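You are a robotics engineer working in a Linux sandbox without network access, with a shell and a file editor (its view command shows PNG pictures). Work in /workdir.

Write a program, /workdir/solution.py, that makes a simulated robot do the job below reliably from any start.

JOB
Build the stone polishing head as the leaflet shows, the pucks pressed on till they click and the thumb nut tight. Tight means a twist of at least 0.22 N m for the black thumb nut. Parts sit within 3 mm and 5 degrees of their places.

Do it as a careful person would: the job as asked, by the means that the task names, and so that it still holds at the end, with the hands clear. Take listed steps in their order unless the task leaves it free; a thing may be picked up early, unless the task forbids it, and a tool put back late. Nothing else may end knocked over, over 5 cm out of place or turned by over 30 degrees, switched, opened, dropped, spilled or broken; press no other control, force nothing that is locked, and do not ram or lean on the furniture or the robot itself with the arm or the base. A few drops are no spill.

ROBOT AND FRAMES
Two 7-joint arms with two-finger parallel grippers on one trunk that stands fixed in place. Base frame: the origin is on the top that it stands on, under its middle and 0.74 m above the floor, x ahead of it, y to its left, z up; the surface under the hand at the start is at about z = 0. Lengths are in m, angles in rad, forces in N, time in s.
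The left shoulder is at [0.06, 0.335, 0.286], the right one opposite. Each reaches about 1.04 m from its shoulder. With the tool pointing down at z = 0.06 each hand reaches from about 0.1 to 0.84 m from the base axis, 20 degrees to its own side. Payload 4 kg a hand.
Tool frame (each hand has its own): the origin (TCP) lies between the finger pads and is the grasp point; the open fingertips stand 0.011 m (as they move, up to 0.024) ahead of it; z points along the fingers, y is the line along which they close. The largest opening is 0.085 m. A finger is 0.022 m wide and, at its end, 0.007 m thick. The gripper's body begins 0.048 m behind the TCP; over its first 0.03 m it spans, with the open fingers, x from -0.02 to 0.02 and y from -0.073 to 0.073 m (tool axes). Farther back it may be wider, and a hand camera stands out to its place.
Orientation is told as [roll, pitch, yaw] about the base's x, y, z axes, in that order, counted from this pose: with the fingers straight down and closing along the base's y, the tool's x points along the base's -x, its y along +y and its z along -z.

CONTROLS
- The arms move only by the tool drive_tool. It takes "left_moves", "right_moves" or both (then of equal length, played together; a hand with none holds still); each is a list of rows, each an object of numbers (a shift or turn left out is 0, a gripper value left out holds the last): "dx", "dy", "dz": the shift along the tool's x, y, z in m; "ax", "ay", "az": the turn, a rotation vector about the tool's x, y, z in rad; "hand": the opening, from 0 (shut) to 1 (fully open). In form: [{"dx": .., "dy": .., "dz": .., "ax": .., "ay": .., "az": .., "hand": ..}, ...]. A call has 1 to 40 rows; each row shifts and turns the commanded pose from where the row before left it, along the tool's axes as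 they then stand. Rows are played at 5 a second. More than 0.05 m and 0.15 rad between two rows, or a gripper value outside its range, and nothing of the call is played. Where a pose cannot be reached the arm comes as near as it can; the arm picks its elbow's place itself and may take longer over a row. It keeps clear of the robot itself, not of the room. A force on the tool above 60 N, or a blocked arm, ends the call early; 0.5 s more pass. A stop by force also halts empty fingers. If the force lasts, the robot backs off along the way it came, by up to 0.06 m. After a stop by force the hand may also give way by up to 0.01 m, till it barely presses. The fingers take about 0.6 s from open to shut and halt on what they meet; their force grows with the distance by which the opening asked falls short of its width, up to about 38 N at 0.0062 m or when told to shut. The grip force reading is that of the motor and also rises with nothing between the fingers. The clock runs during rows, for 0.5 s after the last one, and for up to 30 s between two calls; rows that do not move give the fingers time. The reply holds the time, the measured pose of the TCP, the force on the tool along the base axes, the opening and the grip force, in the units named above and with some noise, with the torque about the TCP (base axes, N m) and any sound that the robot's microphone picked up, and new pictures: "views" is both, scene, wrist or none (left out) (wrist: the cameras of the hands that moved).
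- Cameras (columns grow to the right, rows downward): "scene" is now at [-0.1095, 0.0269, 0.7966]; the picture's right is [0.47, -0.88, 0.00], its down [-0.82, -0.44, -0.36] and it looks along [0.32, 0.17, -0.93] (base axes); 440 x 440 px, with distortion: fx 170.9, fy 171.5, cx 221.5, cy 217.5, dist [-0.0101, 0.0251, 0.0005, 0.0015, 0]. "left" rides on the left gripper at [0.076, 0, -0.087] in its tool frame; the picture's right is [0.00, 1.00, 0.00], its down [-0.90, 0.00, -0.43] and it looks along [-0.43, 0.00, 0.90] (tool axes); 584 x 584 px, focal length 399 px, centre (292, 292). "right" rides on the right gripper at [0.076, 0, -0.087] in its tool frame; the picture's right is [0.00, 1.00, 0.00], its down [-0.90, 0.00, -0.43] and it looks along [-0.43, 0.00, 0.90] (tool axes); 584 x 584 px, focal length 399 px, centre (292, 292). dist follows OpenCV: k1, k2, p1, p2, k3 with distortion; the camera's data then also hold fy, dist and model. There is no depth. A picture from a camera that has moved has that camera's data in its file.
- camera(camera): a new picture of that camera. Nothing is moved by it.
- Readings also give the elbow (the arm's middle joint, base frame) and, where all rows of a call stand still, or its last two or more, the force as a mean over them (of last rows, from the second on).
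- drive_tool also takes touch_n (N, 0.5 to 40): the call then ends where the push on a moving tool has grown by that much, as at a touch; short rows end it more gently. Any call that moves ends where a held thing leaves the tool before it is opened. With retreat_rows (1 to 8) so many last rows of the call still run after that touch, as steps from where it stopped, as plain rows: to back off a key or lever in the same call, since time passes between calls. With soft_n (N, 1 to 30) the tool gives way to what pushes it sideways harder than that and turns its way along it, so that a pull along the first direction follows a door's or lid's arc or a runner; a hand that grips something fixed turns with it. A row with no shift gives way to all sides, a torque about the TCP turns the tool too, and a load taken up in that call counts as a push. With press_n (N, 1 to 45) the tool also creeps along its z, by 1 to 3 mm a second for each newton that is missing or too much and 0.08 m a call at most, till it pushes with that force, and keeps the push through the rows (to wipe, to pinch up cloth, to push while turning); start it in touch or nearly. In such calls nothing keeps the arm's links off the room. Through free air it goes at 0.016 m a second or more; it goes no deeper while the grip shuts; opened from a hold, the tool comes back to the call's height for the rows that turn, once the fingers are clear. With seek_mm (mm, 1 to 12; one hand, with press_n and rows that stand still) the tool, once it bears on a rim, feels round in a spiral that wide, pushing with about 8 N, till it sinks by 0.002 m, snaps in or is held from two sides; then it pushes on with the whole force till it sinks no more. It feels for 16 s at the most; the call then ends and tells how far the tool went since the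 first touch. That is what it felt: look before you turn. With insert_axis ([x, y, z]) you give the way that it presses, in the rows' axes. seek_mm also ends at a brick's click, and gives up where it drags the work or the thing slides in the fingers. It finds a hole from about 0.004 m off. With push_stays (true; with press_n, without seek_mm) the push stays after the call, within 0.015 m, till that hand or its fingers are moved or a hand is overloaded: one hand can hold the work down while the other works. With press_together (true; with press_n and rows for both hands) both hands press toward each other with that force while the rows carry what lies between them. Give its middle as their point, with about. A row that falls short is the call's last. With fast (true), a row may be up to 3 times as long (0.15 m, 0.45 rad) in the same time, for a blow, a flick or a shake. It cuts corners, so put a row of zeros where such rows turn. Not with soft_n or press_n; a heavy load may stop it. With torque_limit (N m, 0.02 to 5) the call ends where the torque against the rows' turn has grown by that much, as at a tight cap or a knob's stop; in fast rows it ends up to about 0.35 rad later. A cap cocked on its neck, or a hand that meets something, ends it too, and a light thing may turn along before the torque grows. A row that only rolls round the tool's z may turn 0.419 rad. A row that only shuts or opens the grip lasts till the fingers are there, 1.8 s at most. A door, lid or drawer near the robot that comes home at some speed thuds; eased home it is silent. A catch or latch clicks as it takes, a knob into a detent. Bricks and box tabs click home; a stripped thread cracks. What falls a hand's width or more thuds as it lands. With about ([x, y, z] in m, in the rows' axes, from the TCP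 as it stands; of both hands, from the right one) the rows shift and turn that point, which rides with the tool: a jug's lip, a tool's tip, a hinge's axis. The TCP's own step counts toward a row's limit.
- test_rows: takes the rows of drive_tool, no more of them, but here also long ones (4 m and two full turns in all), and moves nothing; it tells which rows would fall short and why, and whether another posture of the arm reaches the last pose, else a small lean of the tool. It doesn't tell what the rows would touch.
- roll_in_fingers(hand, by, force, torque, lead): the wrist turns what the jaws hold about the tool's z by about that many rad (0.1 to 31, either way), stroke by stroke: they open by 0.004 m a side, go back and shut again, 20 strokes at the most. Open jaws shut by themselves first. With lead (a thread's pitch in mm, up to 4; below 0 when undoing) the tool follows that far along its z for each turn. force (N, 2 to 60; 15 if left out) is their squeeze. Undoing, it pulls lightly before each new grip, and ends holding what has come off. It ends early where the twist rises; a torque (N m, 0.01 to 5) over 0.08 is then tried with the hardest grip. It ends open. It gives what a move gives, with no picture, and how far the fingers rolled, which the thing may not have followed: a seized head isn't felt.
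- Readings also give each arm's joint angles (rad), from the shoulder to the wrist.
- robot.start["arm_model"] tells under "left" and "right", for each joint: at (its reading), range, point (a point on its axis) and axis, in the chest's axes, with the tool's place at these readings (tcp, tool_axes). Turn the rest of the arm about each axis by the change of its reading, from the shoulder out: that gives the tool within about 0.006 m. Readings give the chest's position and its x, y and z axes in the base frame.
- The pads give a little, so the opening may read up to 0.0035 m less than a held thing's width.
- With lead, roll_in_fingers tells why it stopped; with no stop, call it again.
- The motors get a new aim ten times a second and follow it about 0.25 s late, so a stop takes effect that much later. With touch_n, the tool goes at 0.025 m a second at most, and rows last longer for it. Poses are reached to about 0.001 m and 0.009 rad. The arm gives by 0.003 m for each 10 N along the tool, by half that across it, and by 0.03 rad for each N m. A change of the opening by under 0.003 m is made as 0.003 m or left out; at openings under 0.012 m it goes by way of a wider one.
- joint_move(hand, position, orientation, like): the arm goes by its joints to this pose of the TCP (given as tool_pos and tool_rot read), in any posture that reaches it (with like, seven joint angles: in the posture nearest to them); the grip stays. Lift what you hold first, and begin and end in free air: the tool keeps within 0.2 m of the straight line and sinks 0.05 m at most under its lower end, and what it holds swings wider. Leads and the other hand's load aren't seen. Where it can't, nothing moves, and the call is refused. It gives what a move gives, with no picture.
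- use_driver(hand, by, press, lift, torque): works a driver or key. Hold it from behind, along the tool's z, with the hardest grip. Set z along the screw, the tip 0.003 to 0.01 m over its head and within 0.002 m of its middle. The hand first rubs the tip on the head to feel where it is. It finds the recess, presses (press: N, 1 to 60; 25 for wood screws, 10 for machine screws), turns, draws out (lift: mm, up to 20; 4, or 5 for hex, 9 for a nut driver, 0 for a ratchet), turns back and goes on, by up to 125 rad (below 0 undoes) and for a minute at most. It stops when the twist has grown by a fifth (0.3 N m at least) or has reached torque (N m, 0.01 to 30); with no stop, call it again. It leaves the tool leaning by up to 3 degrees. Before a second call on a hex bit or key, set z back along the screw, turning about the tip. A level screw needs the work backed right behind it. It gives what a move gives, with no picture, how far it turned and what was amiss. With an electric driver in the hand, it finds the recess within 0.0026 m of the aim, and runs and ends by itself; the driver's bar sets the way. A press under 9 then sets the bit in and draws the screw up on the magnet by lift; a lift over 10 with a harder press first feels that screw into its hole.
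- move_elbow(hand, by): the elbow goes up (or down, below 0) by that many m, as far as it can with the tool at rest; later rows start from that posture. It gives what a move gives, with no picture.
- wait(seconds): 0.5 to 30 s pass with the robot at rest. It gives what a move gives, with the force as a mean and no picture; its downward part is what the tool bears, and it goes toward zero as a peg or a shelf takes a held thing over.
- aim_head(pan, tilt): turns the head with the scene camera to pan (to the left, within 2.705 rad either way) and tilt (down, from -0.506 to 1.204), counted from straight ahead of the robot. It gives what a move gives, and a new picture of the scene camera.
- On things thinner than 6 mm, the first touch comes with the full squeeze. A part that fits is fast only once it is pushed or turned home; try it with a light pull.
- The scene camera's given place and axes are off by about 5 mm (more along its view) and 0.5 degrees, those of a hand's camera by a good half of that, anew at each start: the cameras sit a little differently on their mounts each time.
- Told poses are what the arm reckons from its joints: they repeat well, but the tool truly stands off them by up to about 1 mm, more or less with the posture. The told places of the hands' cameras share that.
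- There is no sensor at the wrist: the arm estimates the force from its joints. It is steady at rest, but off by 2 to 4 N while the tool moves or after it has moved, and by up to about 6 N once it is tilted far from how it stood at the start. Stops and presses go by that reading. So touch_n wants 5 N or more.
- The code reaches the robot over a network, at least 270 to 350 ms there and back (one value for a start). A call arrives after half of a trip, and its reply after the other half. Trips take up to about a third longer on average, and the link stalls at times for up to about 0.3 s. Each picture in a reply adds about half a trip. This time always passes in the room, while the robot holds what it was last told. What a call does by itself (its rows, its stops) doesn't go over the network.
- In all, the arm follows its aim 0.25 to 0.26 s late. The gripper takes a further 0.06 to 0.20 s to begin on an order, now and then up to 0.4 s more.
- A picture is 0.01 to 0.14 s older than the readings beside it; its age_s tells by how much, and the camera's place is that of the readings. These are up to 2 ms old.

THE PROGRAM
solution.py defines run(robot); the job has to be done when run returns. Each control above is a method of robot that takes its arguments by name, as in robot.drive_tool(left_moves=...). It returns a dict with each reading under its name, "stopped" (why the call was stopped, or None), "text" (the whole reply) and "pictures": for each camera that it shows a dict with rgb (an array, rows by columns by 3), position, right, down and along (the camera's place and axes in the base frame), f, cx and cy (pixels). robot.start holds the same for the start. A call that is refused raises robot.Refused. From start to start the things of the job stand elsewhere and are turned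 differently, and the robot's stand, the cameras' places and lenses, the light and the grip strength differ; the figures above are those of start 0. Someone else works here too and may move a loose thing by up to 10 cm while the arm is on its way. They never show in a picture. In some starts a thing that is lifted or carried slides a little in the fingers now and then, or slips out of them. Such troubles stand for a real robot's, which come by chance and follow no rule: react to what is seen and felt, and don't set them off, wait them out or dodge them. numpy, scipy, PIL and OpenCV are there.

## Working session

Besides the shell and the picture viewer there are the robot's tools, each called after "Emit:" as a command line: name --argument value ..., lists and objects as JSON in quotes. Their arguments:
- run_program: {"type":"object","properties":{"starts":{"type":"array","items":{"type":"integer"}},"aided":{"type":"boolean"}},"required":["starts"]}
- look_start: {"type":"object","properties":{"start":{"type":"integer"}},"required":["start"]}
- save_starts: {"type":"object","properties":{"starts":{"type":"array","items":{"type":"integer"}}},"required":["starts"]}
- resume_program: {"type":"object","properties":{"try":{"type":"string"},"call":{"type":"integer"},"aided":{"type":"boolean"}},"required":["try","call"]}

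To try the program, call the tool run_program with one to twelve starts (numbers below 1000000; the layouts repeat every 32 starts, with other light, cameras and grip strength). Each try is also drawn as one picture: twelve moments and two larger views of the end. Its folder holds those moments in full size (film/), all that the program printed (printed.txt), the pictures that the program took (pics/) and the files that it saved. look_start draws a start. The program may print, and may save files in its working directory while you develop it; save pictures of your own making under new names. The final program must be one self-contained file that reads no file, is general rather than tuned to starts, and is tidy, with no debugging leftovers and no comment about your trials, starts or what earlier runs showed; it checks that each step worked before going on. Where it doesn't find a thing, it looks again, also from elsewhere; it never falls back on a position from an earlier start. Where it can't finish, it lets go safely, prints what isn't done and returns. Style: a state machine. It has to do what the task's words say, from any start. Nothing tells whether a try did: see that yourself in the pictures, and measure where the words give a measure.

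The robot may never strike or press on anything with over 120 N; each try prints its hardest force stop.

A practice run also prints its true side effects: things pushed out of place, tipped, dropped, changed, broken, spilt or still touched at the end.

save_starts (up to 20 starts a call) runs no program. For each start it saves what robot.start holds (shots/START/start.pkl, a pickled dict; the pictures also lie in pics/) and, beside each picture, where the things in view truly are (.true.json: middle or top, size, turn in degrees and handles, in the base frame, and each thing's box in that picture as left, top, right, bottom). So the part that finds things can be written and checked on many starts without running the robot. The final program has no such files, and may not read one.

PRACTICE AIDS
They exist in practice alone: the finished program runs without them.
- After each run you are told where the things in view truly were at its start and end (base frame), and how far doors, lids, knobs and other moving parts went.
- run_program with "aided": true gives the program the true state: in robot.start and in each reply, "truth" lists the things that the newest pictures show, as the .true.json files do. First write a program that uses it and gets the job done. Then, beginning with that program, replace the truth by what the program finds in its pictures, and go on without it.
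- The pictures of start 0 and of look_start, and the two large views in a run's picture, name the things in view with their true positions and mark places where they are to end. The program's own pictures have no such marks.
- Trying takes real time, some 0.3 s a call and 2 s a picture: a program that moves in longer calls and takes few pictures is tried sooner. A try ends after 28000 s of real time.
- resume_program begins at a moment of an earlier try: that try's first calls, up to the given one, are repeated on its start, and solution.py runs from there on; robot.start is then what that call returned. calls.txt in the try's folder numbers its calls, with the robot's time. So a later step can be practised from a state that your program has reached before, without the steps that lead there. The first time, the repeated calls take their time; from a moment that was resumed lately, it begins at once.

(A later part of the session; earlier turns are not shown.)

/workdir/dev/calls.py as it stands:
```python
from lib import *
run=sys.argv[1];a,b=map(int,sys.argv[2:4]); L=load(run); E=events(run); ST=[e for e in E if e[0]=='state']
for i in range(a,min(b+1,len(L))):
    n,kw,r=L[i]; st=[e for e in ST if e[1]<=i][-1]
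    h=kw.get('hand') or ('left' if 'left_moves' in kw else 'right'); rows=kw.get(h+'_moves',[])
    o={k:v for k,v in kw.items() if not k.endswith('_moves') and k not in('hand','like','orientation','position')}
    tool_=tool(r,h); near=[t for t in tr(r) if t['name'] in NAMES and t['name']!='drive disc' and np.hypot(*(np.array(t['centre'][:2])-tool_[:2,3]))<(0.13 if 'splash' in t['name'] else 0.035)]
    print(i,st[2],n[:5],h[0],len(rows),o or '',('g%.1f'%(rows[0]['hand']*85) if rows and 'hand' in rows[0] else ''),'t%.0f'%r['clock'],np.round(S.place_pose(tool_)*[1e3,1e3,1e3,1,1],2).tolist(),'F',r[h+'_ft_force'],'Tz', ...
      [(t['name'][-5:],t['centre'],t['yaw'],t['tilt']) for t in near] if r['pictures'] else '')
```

```bash
cd /workdir && ls && ls dev src && python3 dev/calls.py 22:54 84 98
```

```text
dev
pics
runs
shots
solution.py
src
src_014
src_016
src_018
src_020
start0
dev:
a.png
appr2.pkl
b.png
build.py
c.png
calls.py
clumsy.py
colors.py
common.py
disc.py
drops.py
e1.py
ed.py
ev.py
exp1.py
exp2.py
fitdisc.py
fitdisc2.py
geo.py
grips.py
hand.py
harness.py
lay0.png
lay1.png
layouts.py
lib.py
m.png
m2.png
maps.py
meas.py
mont.py
o1.txt
o2.txt
p0.txt
p1.txt
probe_head.py
sc0.png
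sc1.png
setbacks.py
show.py
sideview.py
sight.pkl
sight.py
slides.py
surv.py
t1.py
t2.py
t3.py
t_appr.py
t_appr2.py
t_astray.py
t_brush.py
t_check.py
t_check2.py
t_empty.py
t_nut.py
t_plan.py
t_probe.py
t_spot.py
t_stray.py
t_survey.py
t_wall.py
verify.py
x0.npy
xbase.py

src:
a_model.py
b_vision.py
c_arm.py
d_table.py
e_plan.py
f_job.py
84 approach drive r 1  g56.0 t224 [477.1, -41.2, 91.8, 0.02, 0.0] F [-0.2, 0.3, -1.7] Tz -0.07 w56.3   
85 approach drive r 10   t227 [488.5, 259.4, 92.8, 0.87, -0.1] F [-0.2, -1.1, 0.1] Tz 0.03 w56.3   
86 approach drive r 2   t228 [489.3, 259.8, 75.6, 0.87, -0.09] F [-0.8, -0.3, -1.3] Tz 0.15 w56.3   
87 approach drive r 1 {'views': 'wrist'}  t229 [489.2, 259.8, 75.5, 0.87, -0.09] F [-0.8, -0.4, -1.2] Tz 0.15 w56.3   [(' ring', [0.482, 0.258, 0.005], -116.0, 0)]
88 grasp drive r 2   t231 [482.0, 257.2, 64.7, 0.87, -0.11] F [-0.5, -0.3, -1.3] Tz 0.01 w56.3   
89 grasp drive r 11 {'touch_n': 8.0}  t234 [481.9, 257.0, 28.2, 0.87, -0.1] F [0.1, -1.0, 0.2] Tz 0.29 w56.3   
90 grasp drive r 2   t236 [482.0, 257.3, 25.1, 0.88, -0.1] F [0.0, 0.6, -2.6] Tz 0.23 w56.3   
91 grasp drive r 1  g46.0 t237 [482.1, 257.3, 25.3, 0.88, -0.1] F [-0.1, 0.5, -2.6] Tz 0.22 w46.4   
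92 grasp drive r 1  g41.0 t239 [482.7, 257.4, 26.0, 0.88, -0.1] F [-0.5, -1.4, 2.1] Tz 0.08 w39.0   
93 grasp drive r 3   t240 [482.6, 257.2, 25.2, 0.88, -0.1] F [1.8, 0.3, -1.2] Tz 0.04 w43.2 stopped in row 1 (right hand): the held thing left the tool; the commanded pose is now the measured one  
94 recover drive r 1  g49.2 t241 [482.7, 257.2, 25.5, 0.88, -0.1] F [1.4, 1.2, -0.4] Tz 0.08 w49.6   
95 recover drive r 8   t244 [482.6, 256.9, 128.3, 0.88, -0.1] F [1.1, 1.2, -0.7] Tz 0.15 w49.6   
96 approach drive r 1  g56.0 t245 [482.5, 257.1, 127.7, 0.88, -0.1] F [1.1, 1.1, -0.8] Tz 0.15 w57.0   
97 approach drive r 7   t248 [482.0, 257.6, 92.8, 1.4, -0.1] F [0.1, 0.5, -1.2] Tz 0.13 w57.0   
98 approach drive r 2   t249 [482.7, 257.2, 75.0, 1.39, -0.1] F [-1.2, -0.7, 0.5] Tz 0.12 w57.0   
```

```bash
cd /workdir && cat dev/build.py && python3 dev/build.py && wc solution.py && sed -n 1,420p solution.py
```

```text
import sys,glob
txt=''.join(open(f).read() for f in sorted(glob.glob('/workdir/src/*.py')))
for extra in sys.argv[1:]: txt+='\n\n'+open(f'/workdir/dev/{extra}.py').read()
open('/workdir/solution.py','w').write(txt); compile(txt,'solution.py','exec'); print(txt.count('\n'),'lines')
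1968 lines
 1968 11486 97162 solution.py
"""Builds the stone polishing head in the order of its leaflet.

Cushion rings and pucks go on the pegs of the drive disc, brush blocks in its
pockets, washer and thumb nut on its stud, and the splash ring round its rim.
Things are found by colour and then located by fitting their edges in the hand
cameras' pictures.  The class Job at the end is the state machine.

Lengths are in m and angles in rad.  A place is a 4 x 4 matrix in the base
frame.  A hand pose is [x, y, z, heading, tilt]: heading is the direction of the
hand's camera side, and tilt leans the wrist to that side about the line along
which the fingers close, so that a part held with a tilt still stays level.
"""
import contextlib
import itertools
from collections import namedtuple
from dataclasses import dataclass

import cv2
import numpy as np
from scipy import ndimage
from scipy.spatial import ConvexHull
from scipy.spatial.transform import Rotation

MM = 0.001
TURN = 2 * np.pi


# ------------------------------------------------------------------ geometry

def wrap(angle, period=TURN):
    return (angle + period / 2) % period - period / 2


def excess(value, limit):
    return np.maximum(value - limit, 0)


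def direction(angle):
    return np.stack([np.cos(angle), np.sin(angle)], axis=-1)


def length(vectors):
    return np.linalg.norm(vectors, axis=-1)


def unit(vectors):
    return vectors / np.maximum(length(vectors), 1e-12)[..., None]


def bearing(vectors):
    return np.arctan2(vectors[..., 1], vectors[..., 0])


def make_place(position, axes):
    place = np.tile(np.eye(4), np.shape(axes)[:-2] + (1, 1))
    place[..., :3, :3], place[..., :3, 3] = axes, position
    return place


def offset(step):
    """The place given by a shift (step[:3]) and a rotation vector (step[3:])."""
    return make_place(step[:3], Rotation.from_rotvec(step[3:]).as_matrix())


def level(x=0.0, y=0.0, z=0.0, yaw=0.0):
    return offset([x, y, z, 0.0, 0.0, yaw])


def apply(place, points):
    return points @ place[:3, :3].T + place[:3, 3]


def inverse(place):
    return np.linalg.inv(place)


def yaw_of(place):
    return bearing(place[:3, 0])


def circle(radius, z, count):
    return np.c_[np.reshape(radius, (-1, 1)) * direction(np.arange(count) * TURN / count), np.full(count, z)]


def lattice(*axes):
    return np.array(list(itertools.product(*axes)), float)


# -------------------------------------------------------------------- shapes

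class Shape:
    """A thing in its own frame (origin in the middle of its foot), built from sizes in mm.

    It consists of points on its edges, solids that hide such points, and marks:
    points that show a known colour.
    """

    def __init__(self):
        self.points = np.zeros((0, 3))
        self.tangents = np.zeros((0, 3))
        self.solids = []
        self.marks = []

    def loop(self, points):
        tangents = np.roll(points, -1, axis=0) - np.roll(points, 1, axis=0)
        return self._edge(points, tangents)

    def rim(self, radius, z):
        return self.loop(circle(radius, z, int(np.clip(3 * radius, 20, 140))))

    def line(self, start, end):
        span = np.subtract(end, start)
        count = max(2, int(length(span) / 2.5))
        shares = (np.arange(count) + 0.7) / (count + 0.4)
        return self._edge(start + np.outer(shares, span), np.tile(span, (count, 1)))

    def _edge(self, points, tangents):
        self.points = np.vstack([self.points, points * MM])
        self.tangents = np.vstack([self.tangents, unit(tangents)])
        return self

    def tube(self, inner, outer, bottom, top):
        self.solids.append((np.eye(4), True, np.array([inner or -9, bottom]) * MM, np.array([outer, top]) * MM))
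        return self

    def block(self, low, high):
        self.solids.append((np.eye(4), False, np.array(low) * MM, np.array(high) * MM))
        return self

    def box_edges(self, low, high):
        for start, end in itertools.combinations(lattice(*zip(low, high)), 2):
            if np.count_nonzero(end - start) == 1:
                self.line(start, end)
        return self

    def mark(self, colour, *points):
        self.marks.append((colour, np.vstack(points) * MM))
        return self

    def add(self, other, place):
        self.points = np.vstack([self.points, apply(place, other.points)])
        self.tangents = np.vstack([self.tangents, other.tangents @ place[:3, :3].T])
        self.solids += [(into @ inverse(place), *rest) for into, *rest in other.solids]
        return self

    def contains(self, points):
        inside = np.zeros(points.shape[:-1], bool)
        for into, is_round, low, high in self.solids:
            local = apply(into, points)
            if is_round:
                local = np.stack([length(local[..., :2]), local[..., 2]], axis=-1)
            inside |= ((local > low + 0.1 * MM) & (local < high - 0.1 * MM)).all(axis=-1)
        return inside

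    def hides(self, points, eye):
        """Which of the points the solids hide from the eye (both in the shape's frame)."""
        steps = np.r_[0.8, 1.5, np.arange(2.5, 62, 2.5)] * MM
        return self.contains(points[:, None] + unit(eye - points)[:, None] * steps[:, None]).any(axis=1)

    def faces(self, inner, bottom, top):
        """Points on the outside of the solids beyond a radius and between two heights, and the normals there."""
        bounds = zip(self.points.min(axis=0), self.points.max(axis=0))
        ticks = [np.arange(low - 3.2 * MM, high + 4 * MM, MM) for low, high in bounds]
        grid = np.stack(np.meshgrid(*ticks, indexing='ij'), axis=-1)
        inside = self.contains(grid)
        wanted = (length(grid[..., :2]) > inner) & (grid[..., 2] > bottom) & (grid[..., 2] < top)
        outer = inside & ~ndimage.binary_erosion(inside) & wanted
        normals = -unit(np.stack(np.gradient(ndimage.gaussian_filter(inside.astype(float), 1)), axis=-1)[outer])
        return grid[outer] + 0.5 * MM * normals, normals

    def top(self, points):
        """How high the shape stands over these points of its ground plane."""
        top = np.zeros(points.shape[:-1])
        for into, is_round, low, high in self.solids:
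            local = points @ into[:2, :2].T + into[:2, 3]
            local = length(local)[..., None] if is_round else local
            inside = ((local >= low[:-1]) & (local <= high[:-1])).all(axis=-1)
            top = np.maximum(top, inside * (high[-1] - into[2, 3]))
        return top

    def corners(self):
        """Sets of points whose hulls together enclose the solids."""
        for into, is_round, low, high in self.solids:
            if is_round:
                rims = np.stack([circle(max(radius, 0), z, 32) for radius, z in lattice(*zip(low, high))], axis=1)
                yield from apply(inverse(into), np.hstack([rims, np.roll(rims, 1, axis=0)]))
            else:
                yield apply(inverse(into), lattice(*zip(low, high)))


def ring_shape():
    shape = Shape().rim(21.7, 9.8).rim(21.7, 0.3).rim(8.6, 9.2).rim(8.6, 0.8).tube(8.6, 21.7, 0.8, 9.2)
    return shape.mark('red', circle(12, 10, 10), circle(19, 10, 16)).mark('wood', circle(27, 0, 24))


def puck_shape():
    shape = Shape().rim(24.3, 22).rim(25, 0).rim(25, 15.6).tube(0, 25, 0, 15.6).tube(8, 24.3, 15.6, 22)
    return shape.mark('green', circle(15, 22, 13), circle(21, 22, 19)).mark('wood', circle(30, 0, 24))


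def brush_shape():
    base, tongue = ((-24, -14, 0), (24, 14, 14)), ((-51, -8, 0), (-24, 8, 5))
    shape = Shape().box_edges(*base).box_edges(*tongue).block(*base).block(*tongue)
    shape.block((-23, -13, 14), (23, 13, 34))
    shape.mark('blue', lattice((-48, -42, -36, -30), (-5, 0, 5), (5,)),
               lattice((-18, -6, 6, 18), (-14, 14), (8,)), lattice((24,), (-8, 0, 8), (8,)))
    shape.mark('bristle', lattice((-18, -9, 0, 9, 18), (-9, 0, 9), (34,)))
    return shape.mark('wood', lattice((-20, -7, 7, 20), (-19, 19), (0,)), lattice((29,), (-10, 0, 10), (0,)),
                      lattice((-48, -39, -30), (-14, 14), (0,)), lattice((-57,), (-5, 5), (0,)))


def washer_shape():
    shape = Shape().rim(27.8, 8.8).rim(28, 0).rim(4.6, 9).tube(4.6, 27.8, 0, 8.8)
    return shape.mark('brass', circle(10, 9, 8), circle(24, 9, 20)).mark('wood', circle(33, 0, 24))


def nut_shape():
    lobes = 15.8 + np.cos(6 * np.arange(54) * TURN / 54)
    shape = Shape().loop(circle(lobes - 0.8, 15.8, 54)).loop(circle(lobes, 0.8, 54)).rim(7.3, 16).rim(4.4, 15.6)
    shape.tube(0, 14, 0.8, 15.6).mark('dark', circle(12, 16, 18)).mark('shiny', circle(6.1, 16, 10))
    return shape.mark('wood', circle(22, 0, 24))


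def splash_shape():
    shape = Shape().rim(107, 28).rim(100.7, 28).rim(107, 0).rim(100.7, 0).tube(100.7, 107, 0, 28)
    return shape.mark('brass', circle(104, 28, 60)).mark('wood', circle(116, 0, 30), circle(88, 0, 30))


PLATE = 18 * MM
PEGS = [level(yaw=k * TURN / 3) @ level(70 * MM, 0, PLATE) for k in range(3)]
POCKETS = [level(yaw=(k + 0.5) * TURN / 3) @ level(68 * MM, 0, PLATE) for k in range(3)]


def disc_shape():
    shape = Shape().rim(108, 7).rim(98.5, 18).rim(100, 16.5).tube(0, 108, 0, 7).tube(0, 100, 7, 16.5)
    shape.tube(0, 98.5, 16.5, 18).rim(3, 43).tube(0, 4, 18, 42)
    peg = Shape().rim(6, 20).rim(8, 18).rim(8, 0).tube(0, 8, 0, 18).tube(0, 6, 18, 20)
    pocket = Shape().block((24.6, -17.6, 0), (27.6, 17.6, 6)).line((24.6, -14, 0), (24.6, 14, 0))
    for side in (-1, 1):
        near, far = sorted((14.6 * side, 17.6 * side))
        pocket.block((-27.6, near, 0), (24.6, far, 4))
        pocket.line((-24, near, 0), (24, near, 0)).line((-24, far, 0), (24, far, 0))
    for peg_place, pocket_place in zip(PEGS, POCKETS):
        shape.add(peg, peg_place).add(pocket, pocket_place)
    shape.mark('steel', circle(35, 18, 12), circle(96, 18, 36), circle(105, 7, 24))
    return shape.mark('wood', circle(116, 0, 48))


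def leaflet_top(points):
    """How high a leaflet on its stand is; x runs back from the middle of its front edge."""
    depth, side = np.moveaxis(points, -1, 0)
    return ((depth > 0) & (depth < 0.195) & (abs(side) < 0.212)) * np.minimum(0.006 + 1.74 * depth, 0.268)


# radius: of the whole thing.  period: the turn after which it looks the same (0 if round).
# patch: colour, inner and outer radius and height of the patch by which it is spotted.
# band: the heights between which it has that colour.  width: between the fingers.
# squeeze: the opening asked for to hold it (rubber must stay round).  tips: how high over its
# foot the fingertips stay.
Kind = namedtuple('Kind', 'name shape radius period patch band width squeeze tips')
DISC = Kind('drive disc', disc_shape(), 0.108, TURN, ('steel', 0.0, 0.104, 0.014), None, None, None, None)
RING = Kind('cushion ring', ring_shape(), 0.022, 0, ('red', 0.009, 0.021, 0.007), (0, 0.01), 0.044, 0.041, 0.0018)
PUCK = Kind('puck', puck_shape(), 0.025, 0, ('green', 0.009, 0.024, 0.021), (0.017, 0.022), 0.05, 0, 0.003)
BRUSH = Kind('brush block', brush_shape(), 0.028, TURN, ('blue', 0.0, 0.007, 0.006), (0, 0.014), 0.028, 0, 0.007)
WASHER = Kind('washer', washer_shape(), 0.028, 0, ('brass', 0.006, 0.027, 0.007), (0, 0.009), 0.056, 0, 0.0018)
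NUT = Kind('thumb nut', nut_shape(), 0.017, TURN / 6, ('dark', 0.008, 0.016, 0.012), (0, 0.016), 0.032, 0, 0.0045)
SPLASH = Kind('splash ring', splash_shape(), 0.107, 0, ('brass', 0.1, 0.108, 0.022), (0, 0.028), 0.0063, 0, 0.014)
PARTS = (SPLASH, RING, PUCK, BRUSH, WASHER, NUT)
SPLASH_WALL = 0.1039


@dataclass(eq=False)
class Step:
    """A step of the leaflet."""
    kind: Kind
    site: np.ndarray  # the part's place on the disc
    entry: float  # the height of its foot where it meets its guide
    stop: float  # and where it comes to bear


STEPS = ([Step(RING, peg, 0.038, 0.018) for peg in PEGS]
         + [Step(PUCK, peg @ level(z=0.010), 0.038, 0.029) for peg in PEGS]
         + [Step(BRUSH, pocket, 0.024, 0.018) for pocket in POCKETS]
         + [Step(WASHER, level(z=0.0235), 0.043, 0.0235),
            Step(NUT, level(z=0.033), 0.043, 0.040),
            Step(SPLASH, level(z=0.007), 0.018, 0.007)])
THREAD_PITCH = 0.00125


# ---------------------------------------------------------------------- hand

FULL_OPENING = 0.085
FINGER_HALF_WIDTH = 0.011
CAMERA = make_place((0.076, 0, -0.087), np.transpose([(0, 1, 0), (-0.903, 0, -0.430), (-0.430, 0, 0.903)]))


def tip_reach(opening):
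    """How far the fingertips stand ahead of the TCP."""
    return np.sqrt(0.0567 ** 2 - (opening / 2 - 0.0055) ** 2) - 0.032


def finger_pieces(opening):
    """The fingers, their links and the palm as tapered boxes (8 corners each) in the tool frame."""
    tip, pad = tip_reach(opening), opening / 2
    finger = np.vstack([lattice((-0.011, 0.011), (pad, pad + 0.007), (tip,)),
                        lattice((-0.012, 0.012), (pad, pad + 0.013), (tip - 0.038,))])
    links = np.vstack([lattice((-0.02, 0.02), (pad + 0.002, pad + 0.032), (tip - 0.034,)),
                       lattice((-0.02, 0.02), (0.008, 0.075), (-0.06,))])
    palm = lattice((-0.02, 0.02), (-0.03, 0.03), (-0.048, -0.06))
    return [finger, finger * [1, -1, 1], links, links * [1, -1, 1], palm]


HAND_BODY = [lattice((-0.036, 0.036), (-0.04, 0.04), (-0.062, -0.33)),
             lattice((-0.022, 0.022), (-0.075, 0.075), (-0.06, -0.095)),
             lattice((0.036, 0.096), (-0.03, 0.03), (-0.082, -0.17)),
             lattice((-0.06, -0.036), (-0.03, 0.03), (-0.072, -0.118))]


def skin(corners, spacing):
    """Points spread over the faces of a tapered box."""
    cube = corners.reshape(2, 2, 2, 3)
    counts = [int(length(np.diff(cube, axis=axis)).max() / spacing) + 2 for axis in range(3)]
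    shares = lattice(*[np.linspace(0, 1, count) for count in counts])
    shares = shares[(shares % 1 == 0).any(axis=1)]
    return np.einsum('na,nb,nc,abcd->nd', *np.stack([1 - shares.T, shares.T], axis=-1), cube)


def hand_points(opening):
    pieces = finger_pieces(opening) + HAND_BODY
    spacings = (0.008, 0.008, 0.02, 0.02) + (0.04,) * 5
    return np.vstack([skin(piece, spacing) for piece, spacing in zip(pieces, spacings)])


# -------------------------------------------------------------------- vision

def chroma(rgb):
    """Brightness, and red and blue against green on a log scale."""
    smooth = cv2.GaussianBlur(rgb.astype(np.float32), (0, 0), 1.0)
    log = np.log(smooth + 6)
    return smooth, np.stack([log[..., 0] - log[..., 1], log[..., 2] - log[..., 1]], axis=-1)


def wood_tone(pictures):
    """The chroma of the table top in one camera's pictures: the most orange of their common colours."""
    smooth, tones = chroma(np.vstack([picture['rgb'] for picture in pictures]))
    tones = tones[(smooth[..., 1] > 45) & (tones[..., 0] < 0.45) & (tones[..., 1] > -0.7)]
    orange = tones @ [0.5, -0.87]
    tone = tones[orange > np.percentile(orange, 80)].mean(axis=0)
    for _ in range(6):
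        tone = tones[length(tones - tone) < 0.09].mean(axis=0)
    return tone


class View:
    """A picture with its camera.  `clear` tells the pixels that the own hand leaves free."""

    def __init__(self, picture, tone, mount=(0,) * 6):
        self.rgb = picture['rgb'].astype(np.float32)
        if 'dist' in picture:
            lens = np.array([[picture['f'], 0, picture['cx']], [0, picture['f'], picture['cy']], [0, 0, 1]])
            self.rgb = cv2.undistort(self.rgb, lens, np.asarray(picture['dist']))
        left, _, right = np.linalg.svd(np.column_stack([picture[axis] for axis in ('right', 'down', 'along')]))
        self.told = make_place(picture['position'], left @ right)
        self.place = self.told @ offset(mount)
        self.focal = picture['f']
        self.centre = np.array([picture['cx'], picture['cy']]) - 0.5
        self.clear = np.zeros(self.rgb.shape[:2], bool)
        self.clear[3:-3, 3:-3] = True
        self.colours = self._classify(tone)

    def _classify(self, tone):
        smooth, tones = chroma(self.rgb)
        red, blue = np.moveaxis(tones - tone, -1, 0)
        orange = 0.5 * red - 0.87 * blue
        wood = (abs(0.87 * red + 0.5 * blue) < 0.08) & (orange > -0.14) & (orange < 0.2)
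        usual, bright = np.percentile(smooth[wood, 1], (50, 90)) if wood.any() else (110, 130)
        light = smooth[..., 1] / usual
        glare = smooth[..., :2].min(axis=-1) > 235
        colours = {'wood': wood & ~glare, 'red': (red > 0.3) & (blue > -0.25),
                   'green': (red < -0.33) & (blue < 0.2), 'blue': (blue > 0.44) & (red < -0.24),
                   'brass': (blue < -0.26) & (red < 0.3) | glare}
        # Small dark things and a wall in shade take on the hue of wood.
        colours['bare'] = colours['wood'] & (light > 0.75 * cv2.morphologyEx(light, cv2.MORPH_CLOSE, np.ones((11, 11))))
        colours['table'] = colours['wood'] & (smooth[..., 1] > 0.5 * bright)
        colours['steel'] = (orange < -0.17) & ~colours['green'] & ~colours['blue'] | glare
        colours['dark'] = colours['steel'] & (light < 0.85) | (light < 0.2)
        colours['shiny'] = colours['brass'] | (light > 1)
        colours['bristle'] = (orange < -0.08) & ~colours['green'] & ~colours['blue']
        return colours

    @property
    def eye(self):
        return self.place[:3, 3]

    def project(self, points, place=None):
        place = self.place if place is None else place
        local = (points - place[:3, 3]) @ place[:3, :3]
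        flat = np.clip(local[..., :2] / np.maximum(local[..., 2:], 1e-3), -4, 4)
        return flat * self.focal + self.centre

    def read(self, layer, pixels):
        """The values of a layer at the pixels; those outside read as its border."""
        index = np.clip(np.rint(pixels), 0, np.array(layer.shape[::-1]) - 1).astype(int)
        return layer[index[..., 1], index[..., 0]]

    def shows(self, colour, points):
        return self.read(self.colours[colour] & self.clear, self.project(points))

    def without(self, place, hulls, margin):
        """A copy of `clear` without the hulls of these sets of points, grown by a margin in pixels."""
        covered = np.zeros(self.clear.shape, np.uint8)
        for points in hulls:
            pixels = np.rint(self.project(apply(place, points))).astype(np.int32)
            cv2.fillConvexPoly(covered, cv2.convexHull(pixels), 1)
        return self.clear & ~cv2.dilate(covered, np.ones((2 * margin + 1,) * 2, np.uint8)).astype(bool)

    def cover(self, centres, radius):
        """Takes balls round these points, such as an arm's links, out of `clear`."""
        covered = np.zeros(self.clear.shape, np.uint8)
        depths = (centres - self.eye) @ self.place[:3, 2]
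```

```bash
cd /workdir && sed -n 420,930p solution.py
```

```text
        depths = (centres - self.eye) @ self.place[:3, 2]
        for centre, depth in zip(centres[depths > 0.04], depths[depths > 0.04]):
            size = self.focal * radius * length(centre - self.eye) / depth ** 2
            if length(centre - self.eye) < 2.2 * depth:
                cv2.circle(covered, np.rint(self.project(centre)).astype(int).tolist(), int(size), 1, -1)
        self.clear &= covered == 0

    def contrast(self, colour, known):
        """A layer that is up to 1 where a colour stands out, -1 where it is not, and 0 on the known things."""
        clear = np.all([self.clear] + [self.without(thing.place, thing.kind.shape.corners(), 3) for thing in known], 0)
        shown = 1.0 * (self.colours[colour] & clear)
        common = excess(cv2.GaussianBlur(shown, (0, 0), 40), 0.3) / 0.7
        return cv2.GaussianBlur(np.where(self.colours[colour], shown - common, -1.0 * self.clear), (0, 0), 1.0)

    def edge_strength(self, pixels, normals, reach):
        """The colour gradient across each edge point, at steps of half a pixel within the reach."""
        steps = np.arange(-2 * reach - 4, 2 * reach + 5) / 2
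        across = pixels[:, None] + normals[:, None] * steps[:, None]
        along = normals[:, None, ::-1] * [1, -1]
        profile = sum(cv2.remap(self.rgb, (across + k * along).astype(np.float32), None, cv2.INTER_LINEAR,
                                borderMode=cv2.BORDER_REPLICATE) for k in (-1.2, 0, 1.2)) / 3
        profile = 2 * profile - 1.3 * profile.mean(axis=-1, keepdims=True)  # Hue counts more than shade.
        return 2 * length(ndimage.gaussian_filter1d(profile, 1.2, axis=1, order=1))[:, 4:-4]


def match(view, shape, place, span, step, yaws=(0.0,), least=0.65):
    """Shifts and turns a shape till its marks best show their colours.  Gives (score, place).

    At least the share `least` of the marks has to be in view for a full score.
    """
    shifts = np.arange(-round(span / step), round(span / step) + 1) * step
    shifts = lattice(shifts, shifts, (0,))
    best = (0.0, place)
    for yaw in yaws:
        turned = place @ level(yaw=yaw)
        eye = apply(inverse(turned), view.eye)
        shares = []
        for colour, points in shape.marks:
            pixels = view.project(apply(turned, points[~shape.hides(points, eye)]) + shifts[:, None])
            seen = view.read(view.clear, pixels)
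            hits = (view.read(view.colours[colour], pixels) & seen).sum(axis=1)
            shares.append(hits / np.maximum(seen.sum(axis=1), least * seen.shape[1] + 1e-6))
        scores = np.prod(shares, axis=0)
        if scores.max() > best[0]:
            top = shifts[scores.argmax()]
            plateau = (scores > 0.97 * scores.max()) & (length(shifts - top) < 4 * step)
            best = (scores.max(), level(*shifts[plateau].mean(axis=0)) @ turned)
    return best


def candidates(view, kind):
    """Points of the table over which a patch of the kind's colour and size lies."""
    colour, inner, outer, height = kind.patch
    cell = 0.002 if outer < 0.05 else 0.004
    ticks = np.arange(-0.5, 0.5, cell)
    middle = view.eye + view.place[:3, 2] * view.eye[2] / max(-view.place[2, 2], 0.7)
    ground = np.stack(np.broadcast_arrays(middle[0] + ticks[:, None], middle[1] + ticks, height), axis=-1)
    patch = view.shows(colour, ground).astype(np.float32)
    side = np.arange(-int(outer / cell) - 10, int(outer / cell) + 11) * cell
    radius = np.hypot(side[:, None], side)
    inside = (radius >= inner) & (radius <= outer)
    beyond = (radius > outer + 5 * cell) & (radius < outer + 10 * cell)
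    response = cv2.filter2D(patch, -1, inside / inside.sum() - beyond / beyond.sum(), borderType=cv2.BORDER_CONSTANT)
    peaks = (response > 0.3) & (response == ndimage.maximum_filter(response, 15))
    return ground[peaks][np.argsort(-response[peaks])][:, :2]


def spot(view, kind):
    """The score and place of each thing of a kind that a picture shows standing on the table."""
    found, tried = [], []
    for point in candidates(view, kind):
        if len(tried) == 14 or any(length(point - other) < 0.025 for other in tried):
            continue
        tried.append(point)
        place = level(*point)
        if kind is BRUSH:
            _, place = match(view, kind.shape, place, 0.045, 0.005, np.arange(24) * TURN / 24)
        yaws = np.arange(-3, 4) * 0.05 if kind is BRUSH else (0.0,)
        score, place = match(view, kind.shape, place, 0.01, 0.0015, yaws)
        if score > 0.4:
            found.append((score, place))
    found.sort(key=lambda sighting: -sighting[0])
    return [(score, place) for i, (score, place) in enumerate(found)
            if all(length(place[:2, 3] - better[:2, 3]) > 1.2 * kind.radius for _, better in found[:i])]


class Edges:
    """The points on a shape's edges that a view can see."""

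    def __init__(self, view, shape, place, clear=None):
        clear = view.clear if clear is None else clear
        keep = view.read(clear, view.project(apply(place, shape.points)))
        keep[keep] = ~shape.hides(shape.points[keep], apply(inverse(place), view.eye))
        self.view, self.points, self.tangents = view, shape.points[keep], shape.tangents[keep]

    def linearise(self, project, count):
        """Pixels, normals and the motion across the edge per unit of each of the parameters."""
        pixels = project(self.points, np.zeros(count))
        along = project(self.points + self.tangents * 1e-4, np.zeros(count)) - pixels
        normals = unit(along[:, ::-1] * [1, -1])
        motion = [((project(self.points, step) - pixels) * normals).sum(axis=1) for step in np.eye(count) * 1e-5]
        return pixels, normals, np.transpose(motion) / 1e-5

    def misses(self, pixels, normals, reach):
        """How far the picture's edge lies from each point, and how much that counts."""
        strength = self.view.edge_strength(pixels, normals, reach)
        peak = strength.argmax(axis=1)
        inner = np.clip(peak, 1, 4 * reach - 1)
        before, top, after = (strength[np.arange(len(peak)), inner + k] for k in (-1, 0, 1))
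        miss = (inner + 0.5 * (before - after) / np.minimum(before - 2 * top + after, -1e-6)) / 2 - reach
        sure = (peak == inner) * np.clip((top - 2.5) / 6, 0, 1)
        return np.where(sure > 0, miss, 0), sure


def robust_step(motion, miss, sure, prior, sigma):
    """The least-squares step that removes the misses, with a pull of the parameters back by `prior`."""
    free = sigma > 0
    step = np.zeros(len(sigma))
    for scale in (2.0, 1.0, 0.6, 0.6):
        weights = 0.2 * sure / (1 + ((miss - motion @ step) / scale) ** 2)
        weighted = motion[:, free].T * weights
        step[free] = np.linalg.solve(weighted @ motion[:, free] + np.diag(sigma[free] ** -2.0),
                                     weighted @ miss - prior[free] / sigma[free] ** 2)
    return step


Fit = namedtuple('Fit', 'place share')


def fit(view, shape, place, span, sigma, clear=None):
    """Lays a shape's edges on the picture's.  Gives the place and the share of edge points that agree.

    span and sigma hold, for the three shifts and three turns in the shape's frame, how far
    to search and how far the place may be off (0: not at all).
    """
    span, sigma, moved = np.array(span, float), np.array(sigma, float), np.zeros(6)
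    edges = Edges(view, shape, place, clear)
    if len(edges.points) < 12:
        return Fit(place, 0.0)

    def project(points, step):
        return view.project(apply(place @ offset(moved + step), points))

    for _ in range(2):
        pixels, normals, motion = edges.linearise(project, 6)
        travel = np.percentile(abs(motion), 90, axis=0) * span
        most = 15 if np.count_nonzero(span) < 3 else 8
        counts = np.minimum(np.ceil(travel), most).astype(int)
        steps = lattice(*[np.linspace(-s, s, 2 * n + 1) for s, n in zip(span, counts)])
        shifts = steps @ motion.T
        reach = int(abs(shifts).max()) + 2
        strength = view.edge_strength(pixels, normals, reach)
        strength = strength / (strength + 12)
        strength = ndimage.gaussian_filter1d(strength, max(1.0, travel.max() / most), axis=1)
        scores = strength[np.arange(len(pixels)), np.rint(2 * (shifts + reach)).astype(int)].sum(axis=1)
        moved += steps[scores.argmax()]
        span = span * 1.5 / np.maximum(counts, 1.5)
    edges = Edges(view, shape, place @ offset(moved), clear)
    if len(edges.points) < 12:
        return Fit(place, 0.0)
    for reach in (3, 2, 2, 2):
        pixels, normals, motion = edges.linearise(project, 6)
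        miss, sure = edges.misses(pixels, normals, reach)
        moved += robust_step(motion, miss, sure, moved, sigma)
    tolerance = np.clip(0.6 * MM * view.focal / length(view.eye - place[:3, 3]), 1.0, 1.7)
    return Fit(place @ offset(moved), np.mean((sure > 0.15) & (abs(miss) < tolerance)))


def best_turn(view, shape, place, period, clear=None):
    """The place, turned about its z so that the shape's edges meet the strongest edges of the picture."""
    def strength(turned):
        edges = Edges(view, shape, turned, clear)
        if len(edges.points) < 12:
            return 0.0
        pixels, normals, _ = edges.linearise(lambda points, _: view.project(apply(turned, points)), 1)
        peaks = view.edge_strength(pixels, normals, 2).max(axis=1)
        return np.mean(peaks / (peaks + 12))

    return max((place @ level(yaw=yaw) for yaw in np.arange(-period / 2, period / 2, 0.03)), key=strength)


def fit_at_any_depth(view, kind, shape, place):
    """Fits a thing in the view of a camera that may sit a centimetre off along its axis."""
    turn, fits = 0.1 * bool(kind.period), []
    for depth in np.linspace(-0.012, 0.012, 7):
        _, start = match(view, kind.shape, level(*depth * view.place[:3, 2]) @ place, 0.012, 0.0015)
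        fits.append(fit(view, shape, start, (0.003, 0.003, 0, 0, 0, turn), (0.01, 0.01, 0.01, 0.01, 0.01, turn)))
    return max(fits, key=lambda found: found.share)


def find_astray(views, kind, centre, known, floor):
    """Searches all places and leans near a point for a part whose colour the known things do not account for.

    floor gives the height of what is known to stand under any points.  Gives the share of the
    part that shows its colour, and its place.
    """
    random = np.random.default_rng(0)
    points, normals = kind.shape.faces(kind.patch[1], *kind.band)
    middle = level(*points.mean(axis=0))
    layers = [view.contrast(kind.patch[0], [thing for thing in known if thing.kind.patch[0] == kind.patch[0]])
              for view in views]

    def agreement(places, count, strictness):
        """The area in the pictures that speaks for each place, and the whole area that the part covers."""
        chosen = random.choice(len(points), count)
        axes = places[:, :3, :3].transpose(0, 2, 1)
        spots, facing = places[:, None, :3, 3] + points[chosen] @ axes, normals[chosen] @ axes
        areas = np.array([excess((facing * (view.eye - spots)).sum(axis=-1), 0) / length(view.eye - spots) ** 3
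                          for view in views])
        values = np.array([view.read(layer, view.project(spots)) for view, layer in zip(views, layers)])
        values = np.maximum(values, -strictness) - 2 * (spots[..., 2] < floor(spots) - 0.002)
        return (areas * values).mean(axis=(0, 2)), areas.mean(axis=(0, 2))

    def scatter(count, lean, yaw):
        leans = Rotation.from_rotvec(random.normal(size=(count, 3)) * (lean, lean, 0))
        return (leans * Rotation.from_rotvec(random.normal(size=(count, 3)) * (0, 0, yaw))).as_matrix()

    seeds = np.r_[centre[:2], 0] + random.uniform((-0.2, -0.2, 0), (0.2, 0.2, 0.08), (300000, 3))
    shown = sum(view.read(layer, view.project(seeds)) for view, layer in zip(views, layers))
    seeds = seeds[np.argsort(np.where(seeds[:, 2] > floor(seeds), -shown, np.inf))]
    seeds, axes = seeds[np.geomspace(20, 4000, 8000).astype(int) - 20], scatter(8000, 0.6, 9)
    places = make_place(seeds - (axes @ random.choice(points, 8000)[..., None])[..., 0], axes)
    for spread, strictness in zip(np.geomspace(0.01, 0.0004, 30), np.linspace(0.1, 1.5, 30)):
        best = places[np.argsort(-agreement(places, 300, strictness)[0])[:int(20 + 12000 * spread)]]
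        turn = spread / max(kind.radius, 0.025)
        steps = make_place(random.normal(size=(700, 3)) * spread / 2, scatter(700, turn, turn))
        places = np.vstack([best, random.choice(best, 700) @ middle @ steps @ inverse(middle)])
    scores, areas = agreement(best, 3000, 1)
    place = best[scores.argmax()]
    if place[2, 2] < 0 and kind not in (PUCK, BRUSH):  # The others look the same both ways up.
        place = place @ middle @ offset([0, 0, 0, np.pi, 0, 0]) @ inverse(middle)
    return (scores / areas)[scores.argmax()], place


def fit_mount(views, shape, places, guess, turn):
    """Finds how the camera sits on its mount from several views of one thing on the table.

    places holds where each view by itself puts the thing, and turn how far its yaw may be off.
    Gives the mount's error, the thing's place and the share of edge points that agree.
    """
    sigma = np.array([0.003, 0.003, 0.005, 0.006, 0.006, 0.006, 0.01, 0.01, 0.0003, 0.002, 0.002, turn])
    edges = [Edges(view, shape, place) for view, place in zip(views, places)]
    state = np.zeros(12)
    for round_ in range(7):
        rows = []
        for edge, place in zip(edges, places):
            def project(points, step, view=edge.view):
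                total = state + step
                return view.project(apply(guess @ offset(total[6:]), points), view.told @ offset(total[:6]))

            pixels, normals, motion = edge.linearise(project, 12)
            if round_ < 3:
                miss = ((edge.view.project(apply(place, edge.points)) - pixels) * normals).sum(axis=1)
                rows.append((motion, miss, np.ones(len(miss))))
            else:
                rows.append((motion, *edge.misses(pixels, normals, 2)))
        motion, miss, sure = (np.concatenate(column) for column in zip(*rows))
        state += robust_step(motion, miss, sure, state, sigma)
    return state[:6], guess @ offset(state[6:]), np.mean((sure > 0.15) & (abs(miss) < 1.0))


# ---------------------------------------------------------------------- arms

UPPER_ARM, FOREARM, HAND_LENGTH, LINK_RADIUS = 0.4208, 0.3143, 0.3095, 0.05
ROW_SHIFT, ROW_TURN = 0.045, 0.14
FINGERS_DOWN = np.diag([-1.0, 1.0, -1.0])


class Setback(Exception):
    """A step did not work; the state machine recovers from it."""


def tool_axes(poses):
    heading, tilt = np.moveaxis(np.asarray(poses, float)[..., 3:], -1, 0)
    cos, sin = np.cos(heading), np.sin(heading)
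    x = np.stack([cos * np.cos(tilt), sin * np.cos(tilt), -np.sin(tilt)], axis=-1)
    y = np.stack([sin, -cos, np.zeros_like(heading)], axis=-1)
    return np.stack([x, y, np.cross(x, y)], axis=-1)


def pose_place(poses):
    return make_place(poses[..., :3], tool_axes(poses))


def place_pose(places):
    """The nearest poses to these places; the line along which the fingers close is level in a pose."""
    heading, tilt = wrap(bearing(places[..., :3, 1]) + TURN / 4), np.arctan2(-places[..., 2, 0], -places[..., 2, 2])
    return np.concatenate([places[..., :3, 3], np.stack([heading, tilt], axis=-1)], axis=-1)


def raised(poses, height):
    return poses + np.array([0, 0, height, 0, 0])


def difference(start, end):
    """The shift and the rotation vector, in the axes of start, that lead to end."""
    step = inverse(start) @ end
    return np.r_[step[:3, 3], Rotation.from_matrix(step[:3, :3]).as_rotvec()]


def corner_angle(side, other_side, opposite):
    return np.arccos(np.clip((side ** 2 + other_side ** 2 - opposite ** 2) / (2 * side * other_side), -1, 1))


class Body:
    """The link to the robot, with its newest readings."""

    def __init__(self, robot):
        self.robot, self.readings = robot, dict(robot.start)
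        self.clicked = False  # set when a click is heard
        self.arms = [Arm(self, 'left'), Arm(self, 'right')]

    def call(self, control, **arguments):
        try:
            reply = getattr(self.robot, control)(**arguments)
        except self.robot.Refused as refusal:
            raise Setback(f'{control} was refused: {refusal}') from refusal
        self.readings.update(reply)
        self.clicked |= any('heard' in line and ('snap' in line or 'click' in line)
                            for line in reply['text'].splitlines())
        return reply

    def mask(self, view, readings, owner=None):
        """Takes the arms out of what a view counts as clear, but for the forearm and hand that carry the camera."""
        for arm in self.arms:
            axes = Rotation.from_euler('xyz', readings[f'{arm.name}_tool_rot']).as_matrix() @ FINGERS_DOWN
            tip = np.array(readings[f'{arm.name}_tool_pos'])
            chain = [arm.shoulder * [1, 1, 0.12], arm.shoulder, readings[f'{arm.name}_elbow'],
                     tip - HAND_LENGTH * axes[:, 2], tip]
            for start, end in list(zip(chain, chain[1:]))[:2 if arm is owner else 4]:
                view.cover(np.linspace(start, end, 14), LINK_RADIUS)
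        return view

    def look_round(self):
        """Views of the head's camera to all sides."""
        pictures = [self.call('aim_head', pan=pan, tilt=1.05)['pictures']['scene'] for pan in (-2.2, -1.1, 2.2, 1.1, 0)]
        tone = wood_tone(pictures)
        return [self.mask(View(picture, tone), self.readings) for picture in pictures]


class Arm:
    """One arm with its hand and camera."""

    def __init__(self, body, name):
        self.body, self.name, self.side = body, name, 1 if name == 'left' else -1
        joints = body.readings['arm_model'][name]['point']
        self.shoulder = np.add(body.readings['chest position'], [*joints[0][:2], joints[1][2]])
        self.tone = None
        self.mount = np.zeros(6)
        self.calibrated = False

    def reading(self, name):
        return self.body.readings[f'{self.name}_{name}']

    @property
    def place(self):
        axes = Rotation.from_euler('xyz', self.reading('tool_rot')).as_matrix() @ FINGERS_DOWN
        return make_place(self.reading('tool_pos'), axes)

    @property
    def pose(self):
        return place_pose(self.place)

    @property
    def opening(self):
        return self.reading('grip_width')

    @property
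    def wrist(self):
        return apply(self.place, np.array([0, 0, -HAND_LENGTH]))

    # What poses would be like.

    def posture(self, poses):
        """The joint angles (n x 7) that give these poses with the elbow straight up, and the wrists."""
        axes = tool_axes(poses)
        wrists = poses[:, :3] - HAND_LENGTH * axes[..., 2] - self.shoulder
        span, azimuth = length(wrists), bearing(wrists)
        lean = np.arccos(wrists[:, 2] / span) - corner_angle(UPPER_ARM, span, FOREARM)
        bend = np.pi - corner_angle(UPPER_ARM, FOREARM, span)
        rest = Rotation.from_euler('ZY', np.c_[azimuth, lean + bend]).inv().as_matrix() @ axes
        joints = np.c_[-azimuth, lean, 0 * lean, bend, bearing(rest[:, :2, 2]), np.arccos(rest[:, 2, 2].clip(-1, 1)),
                       np.arctan2(-rest[:, 2, 1], rest[:, 2, 0])]
        joints[:, ::2] *= self.side
        return joints, wrists

    def strain(self, poses):
        """How awkward the poses are for the joints; infinite where they are out of reach."""
        joints, wrists = self.posture(poses)
        swing, _, _, _, roll, pitch, twist = abs(joints.T)
        span = length(wrists)
        possible = ((span > 0.248) & (span < 0.726) & (length(wrists[:, :2]) > 0.17)
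                    & (swing < 2.9) & (roll < 1.4) & (pitch < 1.98) & (twist < 2.7))
        strain = (0.06 * twist ** 2 + 2 * excess(twist, 2.2) + 2 * excess(0.3, pitch) + excess(roll, 0.6)
                  + excess(swing, 2.2) + 20 * excess(span, 0.69) + 20 * excess(0.26, span))
        return np.where(possible, strain, np.inf)

    def costs(self, poses, points, relief):
        """Strain plus the risk that the links, or these points of the tool frame, touch something."""
        flat = poses.reshape(-1, 5)
        costs = self.strain(flat) if len(flat) else np.zeros(0)
        reached = flat[np.isfinite(costs)]
        if len(reached):
            joints, wrists = self.posture(reached)
            azimuth, lean = bearing(wrists), joints[:, 1]
            elbows = UPPER_ARM * np.c_[direction(azimuth) * np.sin(lean)[:, None], np.cos(lean)]
            across = np.c_[direction(azimuth + TURN / 4), 0 * lean]
            links = [self.shoulder + elbows + share * (wrists - elbows) + side * LINK_RADIUS * across
                     for share in np.linspace(0, 1, 8) for side in (-1, 0, 1)]
            links = np.stack(links, axis=1) - [0, 0, LINK_RADIUS]
            swung = self.shoulder + np.stack([elbows + side * 0.13 * across for side in (-1, 1)], axis=1)
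            hands = reached[:, None, :3] + points @ tool_axes(reached).transpose(0, 2, 1)
            costs[np.isfinite(costs)] += (
                relief.risk(np.hstack([hands, links])) + relief.overhang(np.hstack([hands[:, ::5], links, swung]))
                + sum(arm.crowding(hands if arm is self else np.hstack([hands, links])) for arm in self.body.arms))
        return costs.reshape(poses.shape[:-1])

    def crowding(self, points):
        """For each set of points, the risk of meeting this arm's shoulder."""
        gaps = np.where(points[..., 2] > 0.21, length(points[..., :2] - self.shoulder[:2]), 1).min(axis=-1)
        return np.where(gaps < 0.084, np.inf, 30 * excess(0.105, gaps))

    def around(self, azimuth, radius, height, twist=0.0, tilt=0.0):
        """The pose whose wrist lies in that direction from the shoulder, that far out and that high."""
        pose = np.r_[self.shoulder[:2] + radius * direction(azimuth), height, azimuth - twist, tilt]
        pose[:3] += HAND_LENGTH * tool_axes(pose)[:, 2]
        return pose

    # Moves.

    def rows(self, places, pace=ROW_SHIFT, spin=ROW_TURN):
        """Rows that lead from where the tool is through these places."""
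        rows, start = [], self.place
        for end in places:
            step = difference(start, end)
            count = int(max(length(step[:3]) / pace, length(step[3:]) / spin)) + 1
            stations = [start @ offset(step * k / count) for k in range(count + 1)]
            rows += [dict(zip(('dx', 'dy', 'dz', 'ax', 'ay', 'az'), difference(*pair).tolist()))
                     for pair in zip(stations, stations[1:])]
            start = end
        return rows

    def play(self, rows, **options):
        reply = self.body.call('drive_tool', **{f'{self.name}_moves': rows}, **options)
        if 'out of reach' in reply['text']:
            raise Setback(f'the {self.name} arm fell short')
        return reply

    def move(self, *places, pace=ROW_SHIFT, **options):
        """Moves through free air and comes to rest."""
        reply = self.play(self.rows(places, pace) + [{}], **options)
        if reply['stopped']:
            raise Setback(reply['stopped'])

    def rise(self, height):
        self.move(level(z=height) @ self.place, pace=0.015)

    def follow(self, legs):
        """Moves along a route, and keeps the elbow from swinging out."""
        if legs is None:
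            raise Setback(f'no clear way for the {self.name} hand')
        for leg in legs:
            self.move(*[pose_place(pose) for pose in leg])
            across = direction(bearing(self.wrist - self.shoulder) + TURN / 4)
            if abs((self.reading('elbow') - self.shoulder)[:2] @ across) > 0.05:
                self.body.call('move_elbow', hand=self.name, by=0.2)

    def jump(self, pose):
        """Goes by the joints to a pose high over the table, with the elbow straight up."""
        orientation = Rotation.from_matrix(tool_axes(pose) @ FINGERS_DOWN).as_euler('xyz')
        self.body.call('joint_move', hand=self.name, position=pose[:3].tolist(), orientation=orientation.tolist(),
                       like=self.posture(pose[None])[0][0].tolist())

    def lower(self, depth, force=8.0, pace=0.004):
        """Goes straight down till the push on the tool has grown by that force.  Tells if it has."""
        rows = self.rows([level(z=-depth) @ self.place], max(pace, depth / 36))
        return bool(self.play(rows + [{}], touch_n=force)['stopped'])

    def seek(self, force):
        """From a touch, feels round for the way in, and pushes straight down till the load bears again."""
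        self.play([{}] * 3, press_n=force, seek_mm=3, insert_axis=(-self.place[2, :3]).tolist())

    def press(self, force):
        """From a touch, pushes down till it clicks, gives way or bears that force, and eases off again."""
        floor, most = self.place[2, 3] - 0.004, self.reading('ft_force')[2] + force
        down, up = (self.rows([level(z=step) @ self.place]) for step in (-0.003, 0.003))
        for count in range(1, 14):
            stopped = self.play(down + [{}] * 2)['stopped']
            if stopped or self.body.clicked or self.reading('ft_force')[2] > most or self.place[2, 3] < floor:
                break
        self.play(up * (1 if stopped else count) + [{}])

    def swing(self, centre, angle, end=None, **options):
        """Turns the tool about the vertical through a point, while it drifts to the place `end`."""
        def arc(start, share):
            return level(*centre, 0, angle * share) @ level(*-centre) @ start

        drift = np.zeros(6) if end is None else difference(self.place, arc(end, -1))
        shares = np.linspace(0, 1, int(abs(angle) / 0.13) + 2)[1:]
        places = [arc(self.place @ offset(drift * share), share) for share in shares]
        return self.play(self.rows(places) + [{}], **options)

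    def grip(self, opening):
        self.play([{'hand': min(opening / FULL_OPENING, 1.0)}])

    def pause(self):
        self.play([{}] * 3)

    # Pictures.

    def picture(self):
```

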